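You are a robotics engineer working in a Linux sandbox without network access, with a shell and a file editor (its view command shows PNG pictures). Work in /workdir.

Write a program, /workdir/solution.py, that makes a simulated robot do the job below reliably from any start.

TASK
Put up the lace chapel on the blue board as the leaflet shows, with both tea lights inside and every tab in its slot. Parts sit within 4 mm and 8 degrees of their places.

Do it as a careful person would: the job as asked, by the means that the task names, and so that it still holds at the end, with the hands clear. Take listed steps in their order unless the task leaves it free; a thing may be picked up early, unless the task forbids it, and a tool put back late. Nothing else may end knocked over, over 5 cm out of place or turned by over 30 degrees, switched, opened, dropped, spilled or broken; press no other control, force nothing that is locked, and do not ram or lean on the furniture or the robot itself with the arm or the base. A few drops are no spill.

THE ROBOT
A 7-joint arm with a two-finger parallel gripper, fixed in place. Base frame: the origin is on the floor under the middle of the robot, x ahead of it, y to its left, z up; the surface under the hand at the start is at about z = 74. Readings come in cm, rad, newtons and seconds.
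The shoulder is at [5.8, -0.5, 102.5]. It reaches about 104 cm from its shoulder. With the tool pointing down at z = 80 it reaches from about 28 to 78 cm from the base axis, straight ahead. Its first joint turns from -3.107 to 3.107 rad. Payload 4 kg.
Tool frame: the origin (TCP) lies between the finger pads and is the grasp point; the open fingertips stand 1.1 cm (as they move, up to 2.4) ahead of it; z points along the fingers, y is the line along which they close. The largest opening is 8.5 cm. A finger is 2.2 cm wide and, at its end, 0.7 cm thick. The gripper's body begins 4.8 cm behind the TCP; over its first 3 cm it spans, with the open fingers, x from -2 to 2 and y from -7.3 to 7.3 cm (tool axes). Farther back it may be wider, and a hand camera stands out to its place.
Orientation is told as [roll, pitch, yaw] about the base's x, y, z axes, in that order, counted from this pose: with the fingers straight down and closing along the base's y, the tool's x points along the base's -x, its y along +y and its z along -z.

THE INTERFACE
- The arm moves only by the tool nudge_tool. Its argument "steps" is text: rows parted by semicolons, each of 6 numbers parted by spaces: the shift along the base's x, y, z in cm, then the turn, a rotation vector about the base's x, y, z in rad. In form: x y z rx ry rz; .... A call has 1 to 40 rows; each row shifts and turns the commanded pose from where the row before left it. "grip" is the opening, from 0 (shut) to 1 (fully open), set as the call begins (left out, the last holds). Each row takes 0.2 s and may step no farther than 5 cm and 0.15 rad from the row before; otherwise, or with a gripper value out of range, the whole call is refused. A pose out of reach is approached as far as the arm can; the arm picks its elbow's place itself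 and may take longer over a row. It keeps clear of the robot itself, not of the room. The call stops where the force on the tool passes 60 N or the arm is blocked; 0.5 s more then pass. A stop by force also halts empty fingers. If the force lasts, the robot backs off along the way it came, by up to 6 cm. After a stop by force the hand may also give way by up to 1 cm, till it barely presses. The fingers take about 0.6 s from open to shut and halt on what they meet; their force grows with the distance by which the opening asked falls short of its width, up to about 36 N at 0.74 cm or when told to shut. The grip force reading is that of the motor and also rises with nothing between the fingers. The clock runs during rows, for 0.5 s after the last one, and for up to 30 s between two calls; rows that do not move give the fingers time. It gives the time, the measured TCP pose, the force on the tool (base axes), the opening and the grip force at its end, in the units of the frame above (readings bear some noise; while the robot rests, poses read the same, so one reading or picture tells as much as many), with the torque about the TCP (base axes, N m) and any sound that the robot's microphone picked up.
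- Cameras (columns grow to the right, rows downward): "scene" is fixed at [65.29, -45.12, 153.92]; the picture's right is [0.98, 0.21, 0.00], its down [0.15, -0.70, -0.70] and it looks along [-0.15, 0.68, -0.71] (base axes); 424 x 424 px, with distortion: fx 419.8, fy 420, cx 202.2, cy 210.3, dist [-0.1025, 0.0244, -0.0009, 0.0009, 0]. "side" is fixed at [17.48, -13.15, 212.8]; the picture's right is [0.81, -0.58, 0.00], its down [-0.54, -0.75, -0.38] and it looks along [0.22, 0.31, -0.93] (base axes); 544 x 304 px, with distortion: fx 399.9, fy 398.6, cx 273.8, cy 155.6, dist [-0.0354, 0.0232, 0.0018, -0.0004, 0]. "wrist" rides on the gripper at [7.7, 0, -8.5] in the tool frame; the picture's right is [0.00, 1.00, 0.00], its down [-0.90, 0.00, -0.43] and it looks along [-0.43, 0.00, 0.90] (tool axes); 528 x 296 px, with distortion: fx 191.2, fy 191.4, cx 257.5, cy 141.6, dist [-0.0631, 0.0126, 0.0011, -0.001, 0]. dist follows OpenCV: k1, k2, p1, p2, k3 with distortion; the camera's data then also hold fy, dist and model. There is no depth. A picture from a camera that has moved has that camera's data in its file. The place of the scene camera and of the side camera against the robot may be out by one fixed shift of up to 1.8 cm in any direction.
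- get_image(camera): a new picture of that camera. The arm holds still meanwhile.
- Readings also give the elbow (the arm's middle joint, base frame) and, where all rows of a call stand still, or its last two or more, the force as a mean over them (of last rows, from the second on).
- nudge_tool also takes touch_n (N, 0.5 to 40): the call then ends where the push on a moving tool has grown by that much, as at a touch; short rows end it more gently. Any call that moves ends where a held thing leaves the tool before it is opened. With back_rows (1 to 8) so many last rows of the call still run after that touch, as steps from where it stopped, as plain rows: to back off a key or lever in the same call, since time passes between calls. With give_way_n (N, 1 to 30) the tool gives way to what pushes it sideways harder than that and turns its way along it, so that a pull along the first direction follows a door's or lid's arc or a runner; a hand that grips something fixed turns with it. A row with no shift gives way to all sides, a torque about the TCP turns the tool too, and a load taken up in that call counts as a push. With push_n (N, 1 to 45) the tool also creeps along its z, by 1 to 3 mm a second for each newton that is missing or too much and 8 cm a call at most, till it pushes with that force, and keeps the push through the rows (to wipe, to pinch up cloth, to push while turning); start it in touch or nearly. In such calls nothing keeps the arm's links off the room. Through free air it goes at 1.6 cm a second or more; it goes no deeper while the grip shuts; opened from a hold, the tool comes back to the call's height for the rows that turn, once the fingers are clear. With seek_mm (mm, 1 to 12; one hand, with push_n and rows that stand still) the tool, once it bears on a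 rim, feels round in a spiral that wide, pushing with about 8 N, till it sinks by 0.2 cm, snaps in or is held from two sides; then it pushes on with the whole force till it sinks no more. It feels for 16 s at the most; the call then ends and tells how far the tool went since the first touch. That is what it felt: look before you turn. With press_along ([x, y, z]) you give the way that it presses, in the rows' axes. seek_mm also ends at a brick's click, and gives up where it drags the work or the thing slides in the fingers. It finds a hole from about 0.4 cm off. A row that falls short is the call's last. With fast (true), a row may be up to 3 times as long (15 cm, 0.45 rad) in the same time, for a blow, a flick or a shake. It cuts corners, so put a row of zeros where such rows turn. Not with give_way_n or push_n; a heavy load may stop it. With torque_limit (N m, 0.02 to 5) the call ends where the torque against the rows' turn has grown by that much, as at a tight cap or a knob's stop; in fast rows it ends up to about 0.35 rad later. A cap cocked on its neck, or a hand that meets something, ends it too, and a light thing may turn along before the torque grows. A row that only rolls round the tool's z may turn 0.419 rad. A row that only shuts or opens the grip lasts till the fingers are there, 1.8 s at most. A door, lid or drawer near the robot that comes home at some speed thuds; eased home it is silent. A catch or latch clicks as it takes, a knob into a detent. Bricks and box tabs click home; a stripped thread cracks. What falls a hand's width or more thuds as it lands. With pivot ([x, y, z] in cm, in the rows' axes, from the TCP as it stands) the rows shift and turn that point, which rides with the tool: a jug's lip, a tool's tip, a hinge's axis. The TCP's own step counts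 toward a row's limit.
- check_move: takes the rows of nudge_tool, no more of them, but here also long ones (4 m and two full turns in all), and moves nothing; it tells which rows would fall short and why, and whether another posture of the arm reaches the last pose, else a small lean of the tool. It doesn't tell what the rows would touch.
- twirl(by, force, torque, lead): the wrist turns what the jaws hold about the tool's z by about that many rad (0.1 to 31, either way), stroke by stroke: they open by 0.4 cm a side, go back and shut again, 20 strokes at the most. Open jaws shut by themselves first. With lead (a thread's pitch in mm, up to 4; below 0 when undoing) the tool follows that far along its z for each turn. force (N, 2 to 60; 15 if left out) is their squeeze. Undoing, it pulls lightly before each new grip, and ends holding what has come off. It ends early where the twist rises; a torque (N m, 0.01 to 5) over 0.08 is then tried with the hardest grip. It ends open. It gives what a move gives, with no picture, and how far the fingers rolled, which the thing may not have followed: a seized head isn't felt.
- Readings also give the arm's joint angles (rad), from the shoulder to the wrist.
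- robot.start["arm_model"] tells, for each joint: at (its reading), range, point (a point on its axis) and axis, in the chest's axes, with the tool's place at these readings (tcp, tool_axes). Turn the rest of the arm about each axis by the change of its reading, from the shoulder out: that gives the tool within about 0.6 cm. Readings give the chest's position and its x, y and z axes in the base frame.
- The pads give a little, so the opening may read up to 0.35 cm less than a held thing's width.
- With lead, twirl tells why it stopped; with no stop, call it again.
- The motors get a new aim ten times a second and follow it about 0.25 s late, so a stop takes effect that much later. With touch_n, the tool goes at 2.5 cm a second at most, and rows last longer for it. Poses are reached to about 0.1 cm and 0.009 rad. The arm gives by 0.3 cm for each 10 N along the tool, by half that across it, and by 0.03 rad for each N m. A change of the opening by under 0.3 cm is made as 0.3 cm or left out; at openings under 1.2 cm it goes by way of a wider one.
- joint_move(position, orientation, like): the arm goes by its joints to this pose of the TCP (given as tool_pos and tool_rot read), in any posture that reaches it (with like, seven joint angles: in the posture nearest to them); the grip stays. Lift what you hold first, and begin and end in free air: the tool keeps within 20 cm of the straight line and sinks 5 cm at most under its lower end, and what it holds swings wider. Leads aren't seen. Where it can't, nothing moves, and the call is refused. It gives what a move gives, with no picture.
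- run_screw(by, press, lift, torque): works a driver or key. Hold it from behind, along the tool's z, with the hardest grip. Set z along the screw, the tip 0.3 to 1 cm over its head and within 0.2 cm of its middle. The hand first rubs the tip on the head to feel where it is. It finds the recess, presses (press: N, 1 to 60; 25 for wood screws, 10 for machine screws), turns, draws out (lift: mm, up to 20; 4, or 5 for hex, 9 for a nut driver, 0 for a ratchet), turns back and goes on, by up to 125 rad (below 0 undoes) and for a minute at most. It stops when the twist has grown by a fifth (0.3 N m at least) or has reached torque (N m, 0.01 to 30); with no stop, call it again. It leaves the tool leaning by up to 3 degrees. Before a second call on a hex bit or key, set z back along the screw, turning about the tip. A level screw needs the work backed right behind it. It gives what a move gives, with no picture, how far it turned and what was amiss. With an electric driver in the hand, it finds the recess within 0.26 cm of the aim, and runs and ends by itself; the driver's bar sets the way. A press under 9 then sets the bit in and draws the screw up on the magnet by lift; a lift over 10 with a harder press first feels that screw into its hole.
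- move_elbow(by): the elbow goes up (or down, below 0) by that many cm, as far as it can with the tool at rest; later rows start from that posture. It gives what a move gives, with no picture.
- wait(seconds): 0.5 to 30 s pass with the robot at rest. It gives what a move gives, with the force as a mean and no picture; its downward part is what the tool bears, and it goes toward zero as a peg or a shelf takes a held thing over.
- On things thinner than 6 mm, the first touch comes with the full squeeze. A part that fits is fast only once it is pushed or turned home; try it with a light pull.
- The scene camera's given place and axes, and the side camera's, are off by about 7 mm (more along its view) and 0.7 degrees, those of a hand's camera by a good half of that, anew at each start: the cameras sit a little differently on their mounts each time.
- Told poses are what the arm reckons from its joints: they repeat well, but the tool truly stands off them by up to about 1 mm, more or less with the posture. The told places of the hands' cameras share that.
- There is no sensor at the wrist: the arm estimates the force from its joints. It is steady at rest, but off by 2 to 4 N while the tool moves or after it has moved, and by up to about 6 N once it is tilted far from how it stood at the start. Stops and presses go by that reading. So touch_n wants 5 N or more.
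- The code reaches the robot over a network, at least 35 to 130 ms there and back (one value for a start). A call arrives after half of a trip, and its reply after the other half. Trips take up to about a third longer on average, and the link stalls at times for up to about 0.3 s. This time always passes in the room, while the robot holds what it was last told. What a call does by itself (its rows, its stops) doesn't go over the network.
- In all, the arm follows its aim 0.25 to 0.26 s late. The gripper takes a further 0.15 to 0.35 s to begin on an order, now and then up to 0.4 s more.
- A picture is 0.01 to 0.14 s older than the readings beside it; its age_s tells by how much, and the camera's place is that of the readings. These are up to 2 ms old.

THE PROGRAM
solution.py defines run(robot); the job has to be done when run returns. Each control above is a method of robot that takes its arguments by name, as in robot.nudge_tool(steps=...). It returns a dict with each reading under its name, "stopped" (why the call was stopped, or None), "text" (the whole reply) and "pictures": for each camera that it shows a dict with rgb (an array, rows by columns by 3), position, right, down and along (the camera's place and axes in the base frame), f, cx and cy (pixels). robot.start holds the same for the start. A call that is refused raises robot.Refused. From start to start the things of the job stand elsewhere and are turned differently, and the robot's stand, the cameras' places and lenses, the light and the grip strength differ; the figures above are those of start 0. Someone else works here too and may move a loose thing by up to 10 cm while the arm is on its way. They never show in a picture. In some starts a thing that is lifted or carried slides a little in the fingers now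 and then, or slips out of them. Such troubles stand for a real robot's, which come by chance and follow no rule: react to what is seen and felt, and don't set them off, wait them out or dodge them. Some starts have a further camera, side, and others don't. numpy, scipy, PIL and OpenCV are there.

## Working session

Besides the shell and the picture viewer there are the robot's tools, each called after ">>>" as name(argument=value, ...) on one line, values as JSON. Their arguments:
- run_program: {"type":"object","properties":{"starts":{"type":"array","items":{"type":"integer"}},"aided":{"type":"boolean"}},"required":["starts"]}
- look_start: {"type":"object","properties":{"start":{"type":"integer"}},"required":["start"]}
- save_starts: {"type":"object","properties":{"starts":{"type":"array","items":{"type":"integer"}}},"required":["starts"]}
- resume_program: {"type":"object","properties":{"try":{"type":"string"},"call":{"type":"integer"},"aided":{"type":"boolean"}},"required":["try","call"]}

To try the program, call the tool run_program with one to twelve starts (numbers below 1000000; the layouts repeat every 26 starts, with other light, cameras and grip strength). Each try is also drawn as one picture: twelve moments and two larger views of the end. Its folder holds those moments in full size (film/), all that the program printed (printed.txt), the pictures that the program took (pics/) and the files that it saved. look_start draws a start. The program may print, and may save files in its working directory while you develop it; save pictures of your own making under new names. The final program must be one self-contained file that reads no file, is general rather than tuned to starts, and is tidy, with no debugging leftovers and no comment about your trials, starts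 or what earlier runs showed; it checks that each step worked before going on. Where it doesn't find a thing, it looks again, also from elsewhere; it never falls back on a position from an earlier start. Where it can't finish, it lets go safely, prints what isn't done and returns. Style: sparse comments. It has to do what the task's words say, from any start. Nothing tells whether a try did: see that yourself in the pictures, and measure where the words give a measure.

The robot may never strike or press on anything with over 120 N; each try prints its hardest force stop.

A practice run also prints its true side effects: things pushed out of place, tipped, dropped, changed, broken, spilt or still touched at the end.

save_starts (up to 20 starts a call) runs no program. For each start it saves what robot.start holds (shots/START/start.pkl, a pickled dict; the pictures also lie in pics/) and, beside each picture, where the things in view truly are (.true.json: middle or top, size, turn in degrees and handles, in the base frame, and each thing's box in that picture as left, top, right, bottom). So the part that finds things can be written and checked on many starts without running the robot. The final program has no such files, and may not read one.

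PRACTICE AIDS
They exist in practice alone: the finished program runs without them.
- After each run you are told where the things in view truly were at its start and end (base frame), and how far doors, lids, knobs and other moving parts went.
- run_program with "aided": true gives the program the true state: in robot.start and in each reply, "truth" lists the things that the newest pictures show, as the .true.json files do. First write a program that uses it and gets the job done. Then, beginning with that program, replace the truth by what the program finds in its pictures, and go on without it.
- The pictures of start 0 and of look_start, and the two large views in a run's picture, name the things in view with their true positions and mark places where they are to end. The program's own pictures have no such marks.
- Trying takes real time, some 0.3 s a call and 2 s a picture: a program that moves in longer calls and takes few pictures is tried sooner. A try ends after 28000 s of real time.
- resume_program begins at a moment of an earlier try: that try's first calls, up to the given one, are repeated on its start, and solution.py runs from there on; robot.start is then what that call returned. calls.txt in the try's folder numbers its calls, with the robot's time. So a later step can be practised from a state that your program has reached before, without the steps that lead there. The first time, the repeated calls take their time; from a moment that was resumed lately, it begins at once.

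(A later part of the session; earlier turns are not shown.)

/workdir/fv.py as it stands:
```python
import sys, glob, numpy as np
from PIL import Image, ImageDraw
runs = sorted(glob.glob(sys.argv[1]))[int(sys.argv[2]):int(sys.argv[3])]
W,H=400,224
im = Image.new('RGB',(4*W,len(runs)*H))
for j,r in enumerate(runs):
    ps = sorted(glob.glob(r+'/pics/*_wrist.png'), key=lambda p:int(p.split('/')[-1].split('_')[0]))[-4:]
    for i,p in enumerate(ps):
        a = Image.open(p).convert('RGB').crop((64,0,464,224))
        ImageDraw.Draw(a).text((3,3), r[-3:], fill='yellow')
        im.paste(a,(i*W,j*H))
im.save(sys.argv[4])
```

>>> run_program(starts=[604,605,606,607,608,609,610,611,612,613,614,615])

```text
start 604: the program ran to its end; ended at 875 s after 618 calls; force stops 0; side effects: none; picture: runs/056_start604/film.png
truly, at the start (base frame, cm): blue slotted board middle [45.5, 25.8, 75.1], turned 134.0 degrees; lace fence middle [22.3, 36.8, 76.8], turned -45.0 degrees; lace fence middle [25.0, 39.5, 76.8], turned -45.0 degrees; lace fence middle [27.7, 42.2, 76.8], turned -45.0 degrees; lace fence middle [30.4, 44.9, 76.8], turned -45.0 degrees; tall lace wall middle [33.1, 47.7, 81.1], turned -45.0 degrees; tall lace wall middle [35.8, 50.3, 81.1], turned -45.0 degrees; tall lace wall middle [38.5, 53.0, 81.1], turned -45.0 degrees; tall lace wall middle [41.2, 55.7, 81.1], turned -45.0 degrees; lace fir middle [61.7, 4.4, 79.2], turned -38.0 degrees; lace fir middle [64.0, 7.4, 79.2], turned -38.0 degrees; lace fir middle [66.4, 10.4, 79.2], turned -38.0 degrees; long lace wall middle [68.7, 13.4, 77.9], turned -38.0 degrees; long lace wall middle [71.0, 16.4, 77.9], turned -38.0 degrees; lace gable middle [73.4, 19.4, 79.9], turned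 -38.0 degrees; lace gable middle [75.7, 22.4, 79.9], turned -38.0 degrees
truly, at the end (base frame, cm): blue slotted board middle [45.5, 25.9, 75.1], turned 134.0 degrees; lace fence middle [58.3, 21.5, 76.8], turned 134.0 degrees; lace fence middle [53.9, 26.1, 76.8], turned -46.0 degrees; lace fence middle [46.1, 34.2, 76.8], turned 134.0 degrees; lace fence middle [41.7, 38.8, 76.8], turned -46.0 degrees; tall lace wall middle [46.3, 20.9, 81.2], turned -136.0 degrees; tall lace wall middle [50.0, 20.9, 81.1], turned 134.0 degrees; tall lace wall middle [50.1, 17.1, 81.1], turned -136.0 degrees; tall lace wall middle [46.3, 17.1, 81.1], turned 134.0 degrees; lace fir middle [36.5, 35.9, 79.2], turned 134.0 degrees; lace fir middle [51.6, 13.1, 79.2], turned -46.0 degrees; lace fir middle [32.3, 31.7, 79.2], turned 134.0 degrees; long lace wall middle [38.2, 24.3, 77.9], turned -46.0 degrees; long lace wall middle [43.4, 29.2, 77.9], turned -46.0 degrees; lace gable middle [37.0, 30.7, 79.9], turned 44.0 degrees; lace gable middle [44.6, 22.8, 79.9], turned 44.0 degrees
The chapel is up.

start 605: the program ran to its end; ended at 908 s after 630 calls; force stops 0; side effects: none; picture: runs/056_start605/film.png
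truly, at the start (base frame, cm): blue slotted board middle [45.7, 26.4, 75.1], turned -40.0 degrees; lace fence middle [18.8, 32.9, 76.8], turned -45.0 degrees; lace fence middle [21.4, 35.6, 76.8], turned -45.0 degrees; lace fence middle [24.1, 38.3, 76.8], turned -45.0 degrees; lace fence middle [26.8, 41.0, 76.8], turned -45.0 degrees; tall lace wall middle [29.5, 43.8, 81.1], turned -45.0 degrees; tall lace wall middle [32.2, 46.5, 81.1], turned -45.0 degrees; tall lace wall middle [34.9, 49.2, 81.1], turned -45.0 degrees; tall lace wall middle [37.5, 51.9, 81.1], turned -45.0 degrees; lace fir middle [58.0, 2.8, 79.2], turned -53.0 degrees; lace fir middle [61.1, 5.1, 79.2], turned -53.0 degrees; lace fir middle [64.1, 7.4, 79.2], turned -53.0 degrees; long lace wall middle [67.2, 9.6, 77.9], turned -53.0 degrees; long lace wall middle [70.2, 11.9, 77.9], turned -53.0 degrees; lace gable middle [73.3, 14.2, 79.9], turned -53.0 degrees; lace gable middle [76.3, 16.4, 79.9], turned -53.0 degrees
truly, at the end (base frame, cm): blue slotted board middle [45.5, 26.4, 75.1], turned -40.0 degrees; lace fence middle [32.3, 29.3, 76.8], turned -40.0 degrees; lace fence middle [37.2, 25.3, 76.8], turned 140.0 degrees; lace fence middle [45.8, 18.1, 76.8], turned 140.0 degrees; lace fence middle [50.7, 14.0, 76.8], turned 140.0 degrees; tall lace wall middle [40.4, 30.9, 81.1], turned 140.0 degrees; tall lace wall middle [40.0, 34.6, 81.1], turned -130.0 degrees; tall lace wall middle [44.1, 31.2, 81.1], turned -130.0 degrees; tall lace wall middle [43.7, 34.9, 81.1], turned 140.0 degrees; lace fir middle [38.1, 38.5, 79.2], turned 140.0 degrees; lace fir middle [55.4, 17.4, 79.2], turned -40.0 degrees; lace fir middle [59.3, 22.1, 79.2], turned -40.0 degrees; long lace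 wall middle [47.9, 23.3, 77.9], turned -40.0 degrees; long lace wall middle [52.6, 28.8, 77.9], turned -40.0 degrees; lace gable middle [54.5, 22.5, 79.9], turned 50.0 degrees; lace gable middle [46.0, 29.6, 79.9], turned 50.0 degrees
The chapel is up.

start 606: the program ran to its end; ended at 936 s after 668 calls; force stops 0; side effects: none; picture: runs/056_start606/film.png
truly, at the start (base frame, cm): blue slotted board middle [39.2, -24.0, 75.1], turned -105.0 degrees; lace fence middle [31.0, 0.3, 76.8], turned -87.0 degrees; lace fence middle [34.8, 0.5, 76.8], turned -87.0 degrees; lace fence middle [38.6, 0.7, 76.8], turned -87.0 degrees; lace fence middle [42.4, 0.9, 76.8], turned -87.0 degrees; tall lace wall middle [46.3, 1.1, 81.1], turned -87.0 degrees; tall lace wall middle [50.1, 1.3, 81.1], turned -87.0 degrees; tall lace wall middle [53.9, 1.5, 81.1], turned -87.0 degrees; tall lace wall middle [57.7, 1.7, 81.1], turned -87.0 degrees; lace fir middle [34.4, -50.4, 79.2], turned -87.0 degrees; lace fir middle [38.2, -50.3, 79.2], turned -87.0 degrees; lace fir middle [42.0, -50.1, 79.2], turned -87.0 degrees; long lace wall middle [45.8, -49.9, 77.9], turned -87.0 degrees; long lace wall middle [49.6, -49.7, 77.9], turned -87.0 degrees; lace gable middle [53.4, -49.5, 79.9], turned -87.0 degrees; lace gable middle [57.2, -49.3, 79.9], turned -87.0 degrees
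truly, at the end (base frame, cm): blue slotted board middle [39.5, -24.1, 75.1], turned -105.0 degrees; lace fence middle [34.9, -17.1, 76.8], turned 75.0 degrees; lace fence middle [36.6, -10.9, 76.8], turned 75.0 degrees; lace fence middle [32.0, -27.9, 76.8], turned -105.0 degrees; lace fence middle [30.4, -34.0, 76.8], turned -105.0 degrees; tall lace wall middle [43.3, -20.8, 81.1], turned -15.0 degrees; tall lace wall middle [41.3, -17.5, 81.1], turned -105.0 degrees; tall lace wall middle [44.7, -15.6, 81.1], turned -15.0 degrees; tall lace wall middle [46.5, -18.8, 81.1], turned -105.0 degrees; lace fir middle [41.3, -38.4, 79.2], turned -105.0 degrees; lace fir middle [47.3, -12.3, 79.2], turned 75.0 degrees; lace fir middle [35.5, -36.8, 79.2], turned -105.0 degrees; long lace wall middle [37.7, -27.6, 77.9], turned -105.0 degrees; long lace wall middle [44.7, -29.4, 77.9], turned -105.0 degrees; lace gable middle [39.8, -33.8, 79.9], turned -15.0 degrees; lace gable middle [42.6, -23.2, 79.9], turned -15.0 degrees
The chapel is up.

start 607: the program ran to its end; ended at 1109 s after 753 calls; force stops 0; side effects: none; picture: runs/056_start607/film.png
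truly, at the start (base frame, cm): blue slotted board middle [43.4, -23.8, 75.1], turned 176.0 degrees; lace fence middle [38.0, -6.7, 76.8], turned -83.0 degrees; lace fence middle [41.8, -6.2, 76.8], turned -83.0 degrees; lace fence middle [45.6, -5.8, 76.8], turned -83.0 degrees; lace fence middle [49.3, -5.3, 76.8], turned -83.0 degrees; tall lace wall middle [53.2, -4.9, 81.1], turned -83.0 degrees; tall lace wall middle [57.0, -4.4, 81.1], turned -83.0 degrees; tall lace wall middle [60.8, -4.0, 81.1], turned -83.0 degrees; tall lace wall middle [64.6, -3.5, 81.1], turned -83.0 degrees; lace fir middle [33.8, -51.5, 79.2], turned -102.0 degrees; lace fir middle [37.5, -52.2, 79.2], turned -102.0 degrees; lace fir middle [41.2, -53.0, 79.2], turned -102.0 degrees; long lace wall middle [45.0, -53.8, 77.9], turned -102.0 degrees; long lace wall middle [48.7, -54.6, 77.9], turned -102.0 degrees; lace gable middle [52.4, -55.3, 79.9], turned -102.0 degrees; lace gable middle [56.1, -56.1, 79.9], turned -102.0 degrees
truly, at the end (base frame, cm): blue slotted board middle [43.3, -23.8, 75.1], turned 176.0 degrees; lace fence middle [49.3, -18.0, 76.8], turned 176.0 degrees; lace fence middle [31.8, -16.8, 76.8], turned -4.0 degrees; lace fence middle [55.7, -18.5, 76.8], turned -4.0 degrees; lace fence middle [38.1, -17.3, 76.8], turned -4.0 degrees; tall lace wall middle [50.0, -24.4, 81.1], turned -4.0 degrees; tall lace wall middle [52.6, -27.2, 81.1], turned -94.0 degrees; tall lace wall middle [49.7, -29.8, 81.1], turned -4.0 degrees; tall lace wall middle [47.3, -26.9, 81.1], turned -94.0 degrees; lace fir middle [29.5, -28.4, 79.2], turned -4.0 degrees; lace fir middle [56.3, -29.2, 79.2], turned -4.0 degrees; lace fir middle [30.0, -22.4, 79.2], turned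 -4.0 degrees; long lace wall middle [39.0, -29.9, 77.9], turned -4.0 degrees; long lace wall middle [39.5, -22.8, 77.9], turned -4.0 degrees; lace gable middle [44.7, -26.8, 79.9], turned -94.0 degrees; lace gable middle [33.7, -26.0, 79.9], turned 86.0 degrees
The chapel is up.

start 608: the program ran to its end; ended at 887 s after 614 calls; force stops 0; side effects: none; picture: runs/056_start608/film.png
truly, at the start (base frame, cm): blue slotted board middle [46.4, -27.4, 75.1], turned -157.0 degrees; lace fence middle [30.1, -7.2, 76.8], turned -88.0 degrees; lace fence middle [33.9, -7.1, 76.8], turned -88.0 degrees; lace fence middle [37.7, -6.9, 76.8], turned -88.0 degrees; lace fence middle [41.5, -6.8, 76.8], turned -88.0 degrees; tall lace wall middle [45.5, -6.6, 81.1], turned -88.0 degrees; tall lace wall middle [49.3, -6.4, 81.1], turned -88.0 degrees; tall lace wall middle [53.1, -6.3, 81.1], turned -88.0 degrees; tall lace wall middle [56.8, -6.1, 81.1], turned -88.0 degrees; lace fir middle [39.1, -58.4, 79.2], turned -86.0 degrees; lace fir middle [42.9, -58.2, 79.2], turned -86.0 degrees; lace fir middle [46.7, -57.9, 79.2], turned -86.0 degrees; long lace wall middle [50.5, -57.7, 77.9], turned -86.0 degrees; long lace wall middle [54.3, -57.4, 77.9], turned -86.0 degrees; lace gable middle [58.0, -57.1, 79.9], turned -86.0 degrees; lace gable middle [61.8, -56.9, 79.9], turned -86.0 degrees
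truly, at the end (base frame, cm): blue slotted board middle [46.4, -27.3, 75.1], turned -157.0 degrees; lace fence middle [49.2, -19.3, 76.8], turned -157.0 degrees; lace fence middle [55.0, -16.8, 76.8], turned 23.0 degrees; lace fence middle [33.0, -26.3, 76.8], turned 23.0 degrees; lace fence middle [38.9, -23.8, 76.8], turned 23.0 degrees; tall lace wall middle [51.3, -28.2, 81.1], turned -67.0 degrees; tall lace wall middle [52.7, -24.6, 81.1], turned 24.0 degrees; tall lace wall middle [56.2, -26.1, 81.1], turned -67.0 degrees; tall lace wall middle [54.9, -29.6, 81.1], turned 23.0 degrees; lace fir middle [34.0, -32.1, 79.2], turned 23.0 degrees; lace fir middle [36.3, -37.6, 79.2], turned 23.0 degrees; lace fir middle [60.5, -26.1, 79.2], turned -157.0 degrees; long lace wall middle [42.5, -28.1, 77.9], turned 23.0 degrees; long lace wall middle [45.4, -34.6, 77.9], turned 23.0 degrees; lace gable middle [49.0, -29.2, 79.9], turned -67.0 degrees; lace gable middle [38.9, -33.5, 79.9], turned 113.0 degrees
The chapel is up.

start 609: the program ran to its end; ended at 834 s after 611 calls; force stops 0; side effects: none; picture: runs/056_start609/film.png
truly, at the start (base frame, cm): blue slotted board middle [63.2, 21.0, 75.1], turned 52.0 degrees; lace fence middle [37.4, 27.6, 76.8], turned -53.0 degrees; lace fence middle [40.4, 29.9, 76.8], turned -53.0 degrees; lace fence middle [43.5, 32.1, 76.8], turned -53.0 degrees; lace fence middle [46.5, 34.4, 76.8], turned -53.0 degrees; tall lace wall middle [49.7, 36.8, 81.1], turned -53.0 degrees; tall lace wall middle [52.7, 39.0, 81.1], turned -53.0 degrees; tall lace wall middle [55.8, 41.3, 81.1], turned -53.0 degrees; tall lace wall middle [58.8, 43.6, 81.1], turned -53.0 degrees; lace fir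 middle [66.1, -3.1, 79.2], turned -47.0 degrees; lace fir middle [68.9, -0.5, 79.2], turned -47.0 degrees; lace fir middle [71.7, 2.1, 79.2], turned -47.0 degrees; long lace wall middle [74.5, 4.7, 77.9], turned -47.0 degrees; long lace wall middle [77.3, 7.3, 77.9], turned -47.0 degrees; lace gable middle [80.1, 9.8, 79.9], turned -47.0 degrees; lace gable middle [82.8, 12.4, 79.9], turned -47.0 degrees
truly, at the end (base frame, cm): blue slotted board middle [63.2, 21.0, 75.1], turned 52.0 degrees; lace fence middle [64.7, 12.7, 76.8], turned -128.0 degrees; lace fence middle [71.5, 21.6, 76.8], turned -127.0 degrees; lace fence middle [60.8, 7.6, 76.8], turned -127.0 degrees; lace fence middle [75.4, 26.7, 76.8], turned -128.0 degrees; tall lace wall middle [58.4, 19.4, 81.1], turned 143.0 degrees; tall lace wall middle [58.8, 15.6, 81.1], turned -128.0 degrees; tall lace wall middle [55.1, 15.1, 81.1], turned 142.0 degrees; tall lace wall middle [54.7, 18.9, 81.1], turned -127.0 degrees; lace fir middle [51.4, 13.0, 79.2], turned -128.0 degrees; lace fir middle [66.9, 34.9, 79.2], turned 53.0 degrees; lace fir middle [71.7, 31.3, 79.2], turned 53.0 degrees; long lace wall middle [60.4, 27.9, 77.9], turned 53.0 degrees; long lace wall middle [66.1, 23.5, 77.9], turned 52.0 degrees; lace gable middle [66.7, 30.1, 79.9], turned -38.0 degrees; lace gable middle [60.0, 21.4, 79.9], turned -38.0 degrees
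The chapel is up.

start 610: the program ran to its end; ended at 920 s after 642 calls; force stops 0; side effects: none; picture: runs/056_start610/film.png
truly, at the start (base frame, cm): blue slotted board middle [57.8, 20.2, 75.1], turned -47.0 degrees; lace fence middle [32.1, 27.1, 76.8], turned -47.0 degrees; lace fence middle [34.9, 29.7, 76.8], turned -47.0 degrees; lace fence middle [37.7, 32.3, 76.8], turned -47.0 degrees; lace fence middle [40.4, 34.9, 76.8], turned -47.0 degrees; tall lace wall middle [43.3, 37.6, 81.1], turned -47.0 degrees; tall lace wall middle [46.1, 40.2, 81.1], turned -47.0 degrees; tall lace wall middle [48.9, 42.8, 81.1], turned -47.0 degrees; tall lace wall middle [51.6, 45.4, 81.1], turned -47.0 degrees; lace fir middle [64.1, -11.3, 79.2], turned -50.0 degrees; lace fir middle [67.0, -8.9, 79.2], turned -50.0 degrees; lace fir middle [69.9, -6.5, 79.2], turned -50.0 degrees; long lace wall middle [72.8, -4.0, 77.9], turned -50.0 degrees; long lace wall middle [75.7, -1.6, 77.9], turned -50.0 degrees; lace gable middle [78.7, 0.8, 79.9], turned -50.0 degrees; lace gable middle [81.6, 3.3, 79.9], turned -50.0 degrees
truly, at the end (base frame, cm): blue slotted board middle [57.7, 20.2, 75.1], turned -47.0 degrees; lace fence middle [49.3, 20.1, 76.8], turned 133.0 degrees; lace fence middle [44.9, 24.8, 76.8], turned -47.0 degrees; lace fence middle [56.9, 11.9, 76.8], turned 133.0 degrees; lace fence middle [61.3, 7.2, 76.8], turned 133.0 degrees; tall lace wall middle [56.9, 25.2, 81.1], turned -137.0 degrees; tall lace wall middle [53.2, 25.2, 81.2], turned 133.0 degrees; tall lace wall middle [53.2, 29.0, 81.1], turned -137.0 degrees; tall lace wall middle [56.9, 29.0, 81.1], turned 133.0 degrees; lace fir middle [70.8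, 14.2, 79.2], turned -47.0 degrees; lace fir middle [51.8, 33.1, 79.2], turned 133.0 degrees; lace fir middle [66.4, 10.1, 79.2], turned -47.0 degrees; long lace wall middle [59.7, 16.8, 77.9], turned -47.0 degrees; lace gable middle [66.1, 15.2, 79.9], turned 43.0 degrees; lace gable middle [58.6, 23.3, 79.9], turned 43.0 degrees; lace roof middle [62.3, 19.3, 83.8], turned -47.0 degrees
The chapel is up.

start 611: the program ran to its end; ended at 916 s after 663 calls; force stops 0; side effects: none; picture: runs/056_start611/film.png
truly, at the start (base frame, cm): blue slotted board middle [46.3, -10.4, 75.1], turned -172.0 degrees; lace fence middle [35.5, 9.2, 76.8], turned -91.0 degrees; lace fence middle [39.3, 9.1, 76.8], turned -91.0 degrees; lace fence middle [43.1, 9.0, 76.8], turned -91.0 degrees; lace fence middle [46.9, 9.0, 76.8], turned -91.0 degrees; tall lace wall middle [50.8, 8.9, 81.1], turned -91.0 degrees; tall lace wall middle [54.6, 8.8, 81.1], turned -91.0 degrees; tall lace wall middle [58.4, 8.7, 81.1], turned -91.0 degrees; tall lace wall middle [62.2, 8.6, 81.1], turned -91.0 degrees; lace fir middle [35.2, -29.8, 79.2], turned -92.0 degrees; lace fir middle [39.0, -30.0, 79.2], turned -92.0 degrees; lace fir middle [42.8, -30.1, 79.2], turned -92.0 degrees; long lace wall middle [46.6, -30.2, 77.9], turned -92.0 degrees; long lace wall middle [50.4, -30.4, 77.9], turned -92.0 degrees; lace gable middle [54.1, -30.5, 79.9], turned -92.0 degrees; lace gable middle [57.9, -30.6, 79.9], turned -92.0 degrees
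truly, at the end (base frame, cm): blue slotted board middle [46.3, -10.4, 75.1], turned -172.0 degrees; lace fence middle [57.2, -2.5, 76.8], turned -172.0 degrees; lace fence middle [33.5, -6.0, 76.8], turned -172.0 degrees; lace fence middle [39.8, -5.1, 76.8], turned -172.0 degrees; lace fence middle [50.9, -3.4, 76.8], turned -172.0 degrees; tall lace wall middle [50.8, -12.5, 81.1], turned 98.0 degrees; tall lace wall middle [52.9, -9.5, 81.1], turned -172.0 degrees; tall lace wall middle [56.0, -11.8, 81.1], turned 98.0 degrees; tall lace wall middle [53.8, -14.8, 81.1], turned -172.0 degrees; lace fir middle [33.9, -17.8, 79.2], turned 8.0 degrees; lace fir middle [33.0, -11.8, 79.2], turned 8.0 degrees; lace fir middle [60.2, -12.8, 79.2], turned 9.0 degrees; long lace wall middle [43.4, -17.3, 77.9], turned 8.0 degrees; long lace wall middle [42.2, -10.1, 77.9], turned 8.0 degrees; lace gable middle [48.3, -12.8, 79.9], turned -82.0 degrees; lace gable middle [37.4, -14.5, 79.9], turned -82.0 degrees
The chapel is up.

start 612: the program ran to its end; ended at 1596 s after 1116 calls; force stops 0; side effects: none; picture: runs/056_start612/film.png
truly, at the start (base frame, cm): blue slotted board middle [47.7, -35.3, 75.1], turned 5.0 degrees; lace fence middle [32.9, -6.8, 76.8], turned -116.0 degrees; lace fence middle [36.3, -8.5, 76.8], turned -116.0 degrees; lace fence middle [39.7, -10.1, 76.8], turned -116.0 degrees; lace fence middle [43.2, -11.7, 76.8], turned -116.0 degrees; tall lace wall middle [46.7, -13.4, 81.1], turned -116.0 degrees; tall lace wall middle [50.1, -15.1, 81.1], turned -116.0 degrees; tall lace wall middle [53.6, -16.7, 81.1], turned -116.0 degrees; tall lace wall middle [57.0, -18.4, 81.1], turned -116.0 degrees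; lace fir middle [37.5, -53.8, 79.2], turned -96.0 degrees; lace fir middle [41.3, -54.2, 79.2], turned -96.0 degrees; lace fir middle [45.0, -54.6, 79.2], turned -96.0 degrees; long lace wall middle [48.8, -55.0, 77.9], turned -96.0 degrees; long lace wall middle [52.6, -55.4, 77.9], turned -96.0 degrees; lace gable middle [56.4, -55.8, 79.9], turned -96.0 degrees; lace gable middle [60.2, -56.2, 79.9], turned -96.0 degrees
truly, at the end (base frame, cm): blue slotted board middle [47.7, -35.2, 75.1], turned 5.0 degrees; lace fence middle [53.8, -40.9, 76.8], turned -175.0 degrees; lace fence middle [60.2, -40.3, 76.8], turned 6.0 degrees; lace fence middle [42.7, -41.9, 76.8], turned -175.0 degrees; lace fence middle [36.3, -42.5, 76.8], turned -175.0 degrees; tall lace wall middle [43.4, -32.8, 81.1], turned 95.0 degrees; tall lace wall middle [40.4, -30.4, 81.1], turned -175.0 degrees; tall lace wall middle [40.9, -35.8, 81.1], turned -174.0 degrees; tall lace wall middle [38.0, -33.4, 81.1], turned 95.0 degrees; lace fir middle [33.9, -32.0, 79.2], turned -175.0 degrees; lace fir middle [60.5, -28.5, 79.2], turned 5.0 degrees; lace fir middle [61.1, -34.5, 79.2], turned 5.0 degrees; long lace wall middle [51.0, -28.5, 77.9], turned 5.0 degrees; long lace wall middle [51.6, -35.7, 77.9], turned 5.0 degrees; lace gable middle [56.8, -31.5, 79.9], turned -85.0 degrees; lace gable middle [45.8, -32.6, 79.9], turned 96.0 degrees
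The chapel is up.

start 613: the program ran to its end; ended at 867 s after 632 calls; force stops 0; side effects: none; picture: runs/056_start613/film.png
truly, at the start (base frame, cm): blue slotted board middle [48.5, -22.6, 75.1], turned -14.0 degrees; lace fence middle [34.4, 1.0, 76.8], turned -94.0 degrees; lace fence middle [38.2, 0.7, 76.8], turned -94.0 degrees; lace fence middle [42.0, 0.4, 76.8], turned -94.0 degrees; lace fence middle [45.8, 0.1, 76.8], turned -94.0 degrees; tall lace wall middle [49.7, -0.2, 81.1], turned -94.0 degrees; tall lace wall middle [53.5, -0.4, 81.1], turned -94.0 degrees; tall lace wall middle [57.3, -0.7, 81.1], turned -94.0 degrees; tall lace wall middle [61.1, -1.0, 81.1], turned -94.0 degrees; lace fir middle [33.3, -42.4, 79.2], turned -94.0 degrees; lace fir middle [37.1, -42.7, 79.2], turned -94.0 degrees; lace fir middle [40.9, -42.9, 79.2], turned -94.0 degrees; long lace wall middle [44.6, -43.2, 77.9], turned -94.0 degrees; long lace wall middle [48.4, -43.4, 77.9], turned -94.0 degrees; lace gable middle [52.2, -43.7, 79.9], turned -94.0 degrees; lace gable middle [56.0, -43.9, 79.9], turned -94.0 degrees
truly, at the end (base frame, cm): blue slotted board middle [48.6, -22.6, 75.1], turned -14.0 degrees; lace fence middle [41.7, -27.3, 76.8], turned -14.0 degrees; lace fence middle [52.5, -29.9, 76.8], turned 166.0 degrees; lace fence middle [58.7, -31.5, 76.8], turned 166.0 degrees; lace fence middle [35.4, -25.7, 76.8], turned 166.0 degrees; tall lace wall middle [45.3, -18.9, 81.1], turned 76.0 degrees; tall lace wall middle [40.1, -17.6, 81.1], turned 76.0 degrees; tall lace wall middle [43.3, -15.6, 81.1], turned 166.0 degrees; tall lace wall middle [42.0, -20.9, 81.1], turned 166.0 degrees; lace fir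 middle [62.9, -20.5, 79.2], turned -14.0 degrees; lace fir middle [61.5, -26.3, 79.2], turned -13.0 degrees; lace fir middle [36.6, -15.0, 79.2], turned 166.0 degrees; long lace wall middle [52.1, -24.3, 77.9], turned -14.0 degrees; long lace wall middle [53.9, -17.3, 77.9], turned -14.0 degrees; lace gable middle [58.4, -22.1, 79.9], turned -104.0 degrees; lace gable middle [47.7, -19.5, 79.9], turned -104.0 degrees
The chapel is up.

start 614: the program ran to its end; ended at 1009 s after 789 calls; force stops 0; side effects: none; picture: runs/056_start614/film.png
truly, at the start (base frame, cm): blue slotted board middle [46.3, -14.9, 75.1], turned 161.0 degrees; lace fence middle [31.9, 4.0, 76.8], turned -90.0 degrees; lace fence middle [35.7, 4.0, 76.8], turned -90.0 degrees; lace fence middle [39.5, 4.0, 76.8], turned -90.0 degrees; lace fence middle [43.3, 4.0, 76.8], turned -90.0 degrees; tall lace wall middle [47.2, 4.0, 81.1], turned -90.0 degrees; tall lace wall middle [51.0, 4.0, 81.1], turned -90.0 degrees; tall lace wall middle [54.8, 4.0, 81.1], turned -90.0 degrees; tall lace wall middle [58.6, 4.0, 81.1], turned -90.0 degrees; lace fir middle [40.4, -45.1, 79.2], turned -110.0 degrees; lace fir middle [43.9, -46.4, 79.2], turned -110.0 degrees; lace fir middle [47.5, -47.7, 79.2], turned -110.0 degrees; long lace wall middle [51.0, -49.0, 77.9], turned -110.0 degrees; long lace wall middle [54.6, -50.3, 77.9], turned -110.0 degrees; lace gable middle [58.2, -51.7, 79.9], turned -110.0 degrees; lace gable middle [61.7, -53.0, 79.9], turned -110.0 degrees
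truly, at the end (base frame, cm): blue slotted board middle [46.1, -15.1, 75.1], turned 162.0 degrees; lace fence middle [53.3, -11.0, 76.8], turned 162.0 degrees; lace fence middle [59.4, -13.0, 76.8], turned 162.0 degrees; lace fence middle [42.7, -7.5, 76.8], turned 162.0 degrees; lace fence middle [36.6, -5.5, 76.8], turned 162.0 degrees; tall lace wall middle [49.1, -19.1, 81.1], turned 72.0 degrees; tall lace wall middle [52.5, -17.4, 81.1], turned 162.0 degrees; tall lace wall middle [50.8, -22.4, 81.1], turned 162.0 degrees; tall lace wall middle [54.2, -20.7, 81.1], turned 72.0 degrees; lace fir middle [57.4, -23.5, 79.2], turned -18.0 degrees; lace fir middle [31.6, -16.1, 79.2], turned -18.0 degrees; lace fir middle [33.5, -10.4, 79.2], turned -18.0 degrees; long lace wall middle [40.4, -20.0, 77.9], turned -18.0 degrees; long lace wall middle [42.6, -13.1, 77.9], turned -18.0 degrees; lace gable middle [36.3, -14.9, 79.9], turned 72.0 degrees; lace gable middle [46.8, -18.2, 79.9], turned 72.0 degrees
The chapel is up.

start 615: the program ran to its end; ended at 1227 s after 798 calls; force stops 0; side effects: none; picture: runs/056_start615/film.png
truly, at the start (base frame, cm): blue slotted board middle [52.6, 32.6, 75.1], turned -45.0 degrees; lace fence middle [25.2, 36.6, 76.8], turned -42.0 degrees; lace fence middle [27.7, 39.4, 76.8], turned -42.0 degrees; lace fence middle [30.3, 42.3, 76.8], turned -42.0 degrees; lace fence middle [32.8, 45.1, 76.8], turned -42.0 degrees; tall lace wall middle [35.4, 48.0, 81.1], turned -42.0 degrees; tall lace wall middle [37.9, 50.9, 81.1], turned -42.0 degrees; tall lace wall middle [40.4, 53.7, 81.1], turned -42.0 degrees; tall lace wall middle [43.0, 56.6, 81.1], turned -42.0 degrees; lace fir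 middle [65.9, 1.7, 79.2], turned -37.0 degrees; lace fir middle [68.2, 4.7, 79.2], turned -37.0 degrees; lace fir middle [70.5, 7.8, 79.2], turned -37.0 degrees; long lace wall middle [72.8, 10.8, 77.9], turned -37.0 degrees; long lace wall middle [75.1, 13.8, 77.9], turned -37.0 degrees; lace gable middle [77.3, 16.9, 79.9], turned -37.0 degrees; lace gable middle [79.6, 19.9, 79.9], turned -37.0 degrees
truly, at the end (base frame, cm): blue slotted board middle [52.5, 32.6, 75.1], turned -45.0 degrees; lace fence middle [39.6, 36.8, 76.8], turned -45.0 degrees; lace fence middle [44.1, 32.2, 76.8], turned 135.0 degrees; lace fence middle [52.0, 24.3, 76.8], turned 135.0 degrees; lace fence middle [56.5, 19.7, 76.8], turned 135.0 degrees; tall lace wall middle [51.6, 37.4, 81.1], turned -135.0 degrees; tall lace wall middle [47.8, 37.5, 81.1], turned 135.0 degrees; tall lace wall middle [47.9, 41.2, 81.1], turned -135.0 degrees; tall lace wall middle [51.7, 41.3, 81.1], turned 134.0 degrees; lace fir middle [46.3, 45.3, 79.2], turned 135.0 degrees; lace fir middle [61.6, 22.7, 79.2], turned -45.0 degrees; lace fir middle [65.8, 27.0, 79.2], turned -45.0 degrees; long lace wall middle [54.7, 29.3, 77.9], turned -45.0 degrees; long lace wall middle [59.8, 34.4, 77.9], turned 135.0 degrees; lace gable middle [61.1, 27.9, 79.9], turned 45.0 degrees; lace gable middle [53.4, 35.7, 79.9], turned 45.0 degrees
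The chapel is up.
```

```bash
cd /workdir && rm -f v/a.png v/b.png && timeout 550 python3 endq.py '056_*' 2>&1 | tail -14; python3 fv.py 'runs/056_*' 0 6 v/b.png; python3 fv.py 'runs/056_*' 6 12 v/c.png
```

```text
604 board moved 0.0 | spire 2.5mm (z -2.4) 0.5deg (0.82) | roof 0.4mm (z 0.1) 0.4deg (0.91) | light 0.8mm | light 1.6mm
605 board moved 0.3 | spire 0.8mm (z -0.6) 1.0deg (0.91) | roof 0.7mm (z -0.1) 0.5deg (0.87) | light ? | light 1.0mm
606 board moved 0.3 | spire 0.8mm (z -0.2) 0.8deg (0.87) | roof 1.3mm (z 0.2) 0.5deg (0.79) | light 1.9mm | light 1.9mm
607 board moved 0.1 | spire 1.4mm (z 0.7) 1.9deg (0.88) | roof 1.2mm (z -0.1) 0.6deg (0.94) | light 0.6mm | light 0.2mm
608 board moved 0.2 | spire 1.5mm (z 0.5) 2.0deg (0.94) | roof 1.1mm (z 1.0) 0.7deg (0.85) | light 0.7mm | light 1.5mm
609 board moved 0.0 | spire 1.6mm (z 0.2) 2.0deg (0.86) | roof 0.5mm (z 0.5) 0.4deg (0.90) | light 1.0mm | light 0.7mm
610 board moved 0.2 | spire 2.5mm (z -2.5) 0.9deg (0.91) | roof 0.3mm (z -0.1) 0.3deg (0.93) | light 1.4mm | light 1.4mm
611 board moved 0.0 | spire 0.4mm (z -0.1) 0.5deg (0.91) | roof 1.1mm (z 0.9) 0.4deg (0.78) | light 0.3mm | light 0.6mm
612 board moved 0.1 | spire 2.6mm (z 1.4) 2.4deg (0.72) | roof 1.7mm (z 0.7) 3.0deg (0.63) | light 1.8mm | light 2.0mm
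613 board moved 0.1 | spire 0.9mm (z 0.1) 1.8deg (0.83) | roof 1.2mm (z 0.5) 0.8deg (0.67) | light 0.7mm | light 0.9mm
614 board moved 0.3 | spire 2.1mm (z 0.4) 1.6deg (0.86) | roof 1.4mm (z 1.0) 1.1deg (0.91) | light 1.3mm | light 1.7mm
615 board moved 0.1 | spire 0.8mm (z -0.2) 0.9deg (0.90) | roof 1.1mm (z -0.5) 0.6deg (0.92) | light ? | light 1.4mm
```

View /workdir/v/a.png

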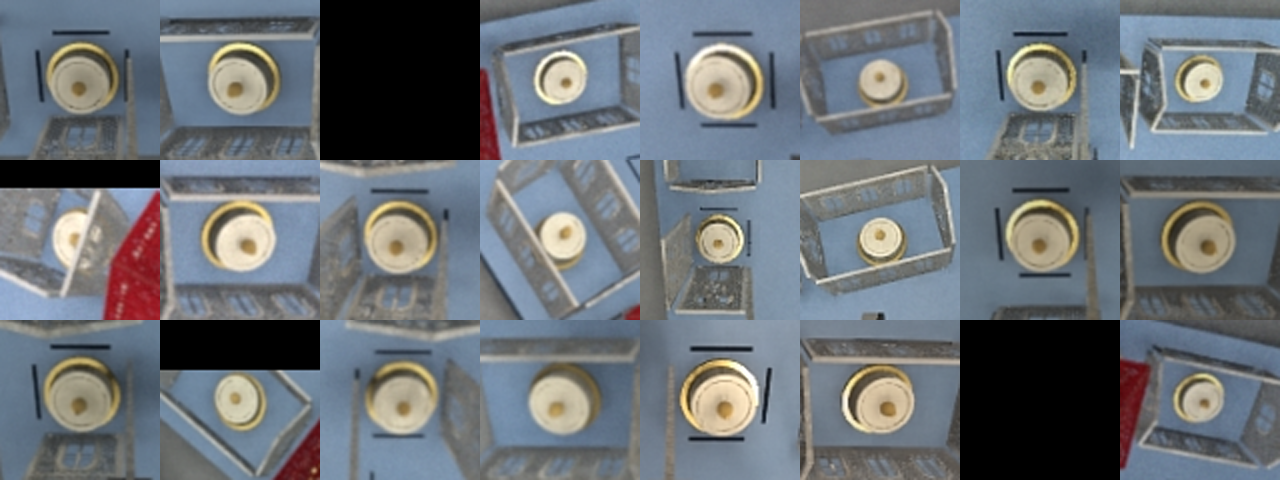

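```bash
cd /workdir && cat endq.py; cat fm.py
```

```text
"""End poses of roof, spire and tea lights, measured from a try's pictures."""
from ih import *
def one(r):
    _,o=prep(r); ps=pics(r); mount=o['mount']; import os
    V=[View(load(q),1.3,mount) for q in ps[-7-os.path.exists(r+'/log.txt'):]]
    T=min(detect(V,'board',o['board'][:2,3],14)[0][1]@symmetries('board'),key=lambda U:norm(gap(U,o['board'])[3:])); B=Thing('board',T)
    for _ in range(2):
        for w in V: w.hide([carry(s.pose,hull(s.kind)) for s in B.seats])
        B.local=refine(V,'board',B.pose,reaches=(1.5,.9,.5,.25)).pose
    out=f"{r[-3:]} board moved {away(o['board'],B.pose):.1f}"
    tops=[s for s in B.seats if s.kind in('roof','spire')]
    for s in tops:
        for v in V: v.hide([carry(t.pose,hull(t.kind)) for t in tops if t is not s])
        f=refine(V,s.kind,s.pose,free=ANY); e=gap(s.pose@shift(middle(s.kind)),f.pose@shift(middle(s.kind)))
        out+=f' | {s.kind} {10*norm(e[:3]):.1f}mm (z {10*e[2]:.1f}) {np.degrees(norm(e[3:])):.1f}deg ({f.share:.2f})'
    tiles=[]
    for s in [s for s in B.seats if s.kind=='tea light']:
        best=None
        for q in ps[:22:-1]:
            d=json.load(open(q[:-4]+'.json')); w=np.array(d['position'])-s.pose[:3,3]
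            if norm(w[:2])>0.5*w[2]: continue
            v=View(load(q),1.3,mount)
            if np.nan_to_num(v.read('pale',carry(s.pose,circle(1.25,1.8,8)))).mean()<0.6: continue
            f=refine([v],'tea light',s.pose,reaches=(0.5,0.25))
            if f.count>=24: best=(q,f,v); break
        if best:
            out+=f" | light {10*away(s.pose,best[1].pose):.1f}mm"
            c=np.rint(best[2].project(carry(s.pose,[0,0,1.]))).astype(int)
            tiles.append(cv2.resize(np.pad(best[2].lens['rgb'],((40,40),(40,40),(0,0)))[c[1]:c[1]+80,c[0]:c[0]+80],(160,160),interpolation=cv2.INTER_CUBIC))
        else: out+=' | light ?'; tiles.append(np.zeros((160,160,3),np.uint8))
    return out,np.hstack(tiles)
if __name__=='__main__':
    R=Pool(2).map(one,sorted(glob.glob('runs/'+sys.argv[1])))
    for o,_ in R: print(o)
    T=[t for _,t in R]; T+=[0*T[0]]*(-len(T)%4)
    Image.fromarray(np.vstack([np.hstack(T[i:i+4]) for i in range(0,len(T),4)])).save('v/a.png')
import sys, glob, re, json, numpy as np
from PIL import Image, ImageDraw
tiles=[]
for r in sorted(glob.glob(sys.argv[1])):
    L=[l.split() for l in open(r+'/calls.txt')]
    L=[l for l in L if l[3]!='move_elbow']
    s=''.join({'nudge_tool':'n','get_image':'I','joint_move':'J'}[l[3]] for l in L)
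    ps = sorted(glob.glob(r+'/pics/*_wrist.png'), key=lambda p:int(p.split('/')[-1].split('_')[0]))
    ps = ps[-s.count('I'):]
    for m in list(re.finditer(r'(nI){6,}',s))[1:]:
        k=s[:m.start()].count('I')
        a=Image.open(ps[k]).convert('RGB').crop((64,0,464,224))
        ImageDraw.Draw(a).text((3,3), r[-3:]+' '+L[m.start()][1], fill='yellow')
        tiles.append(a)
im=Image.new('RGB',(1600,224*((len(tiles)+3)//4)))
for i,a in enumerate(tiles): im.paste(a,(400*(i%4),224*(i//4)))
im.save('v/a.png')
```

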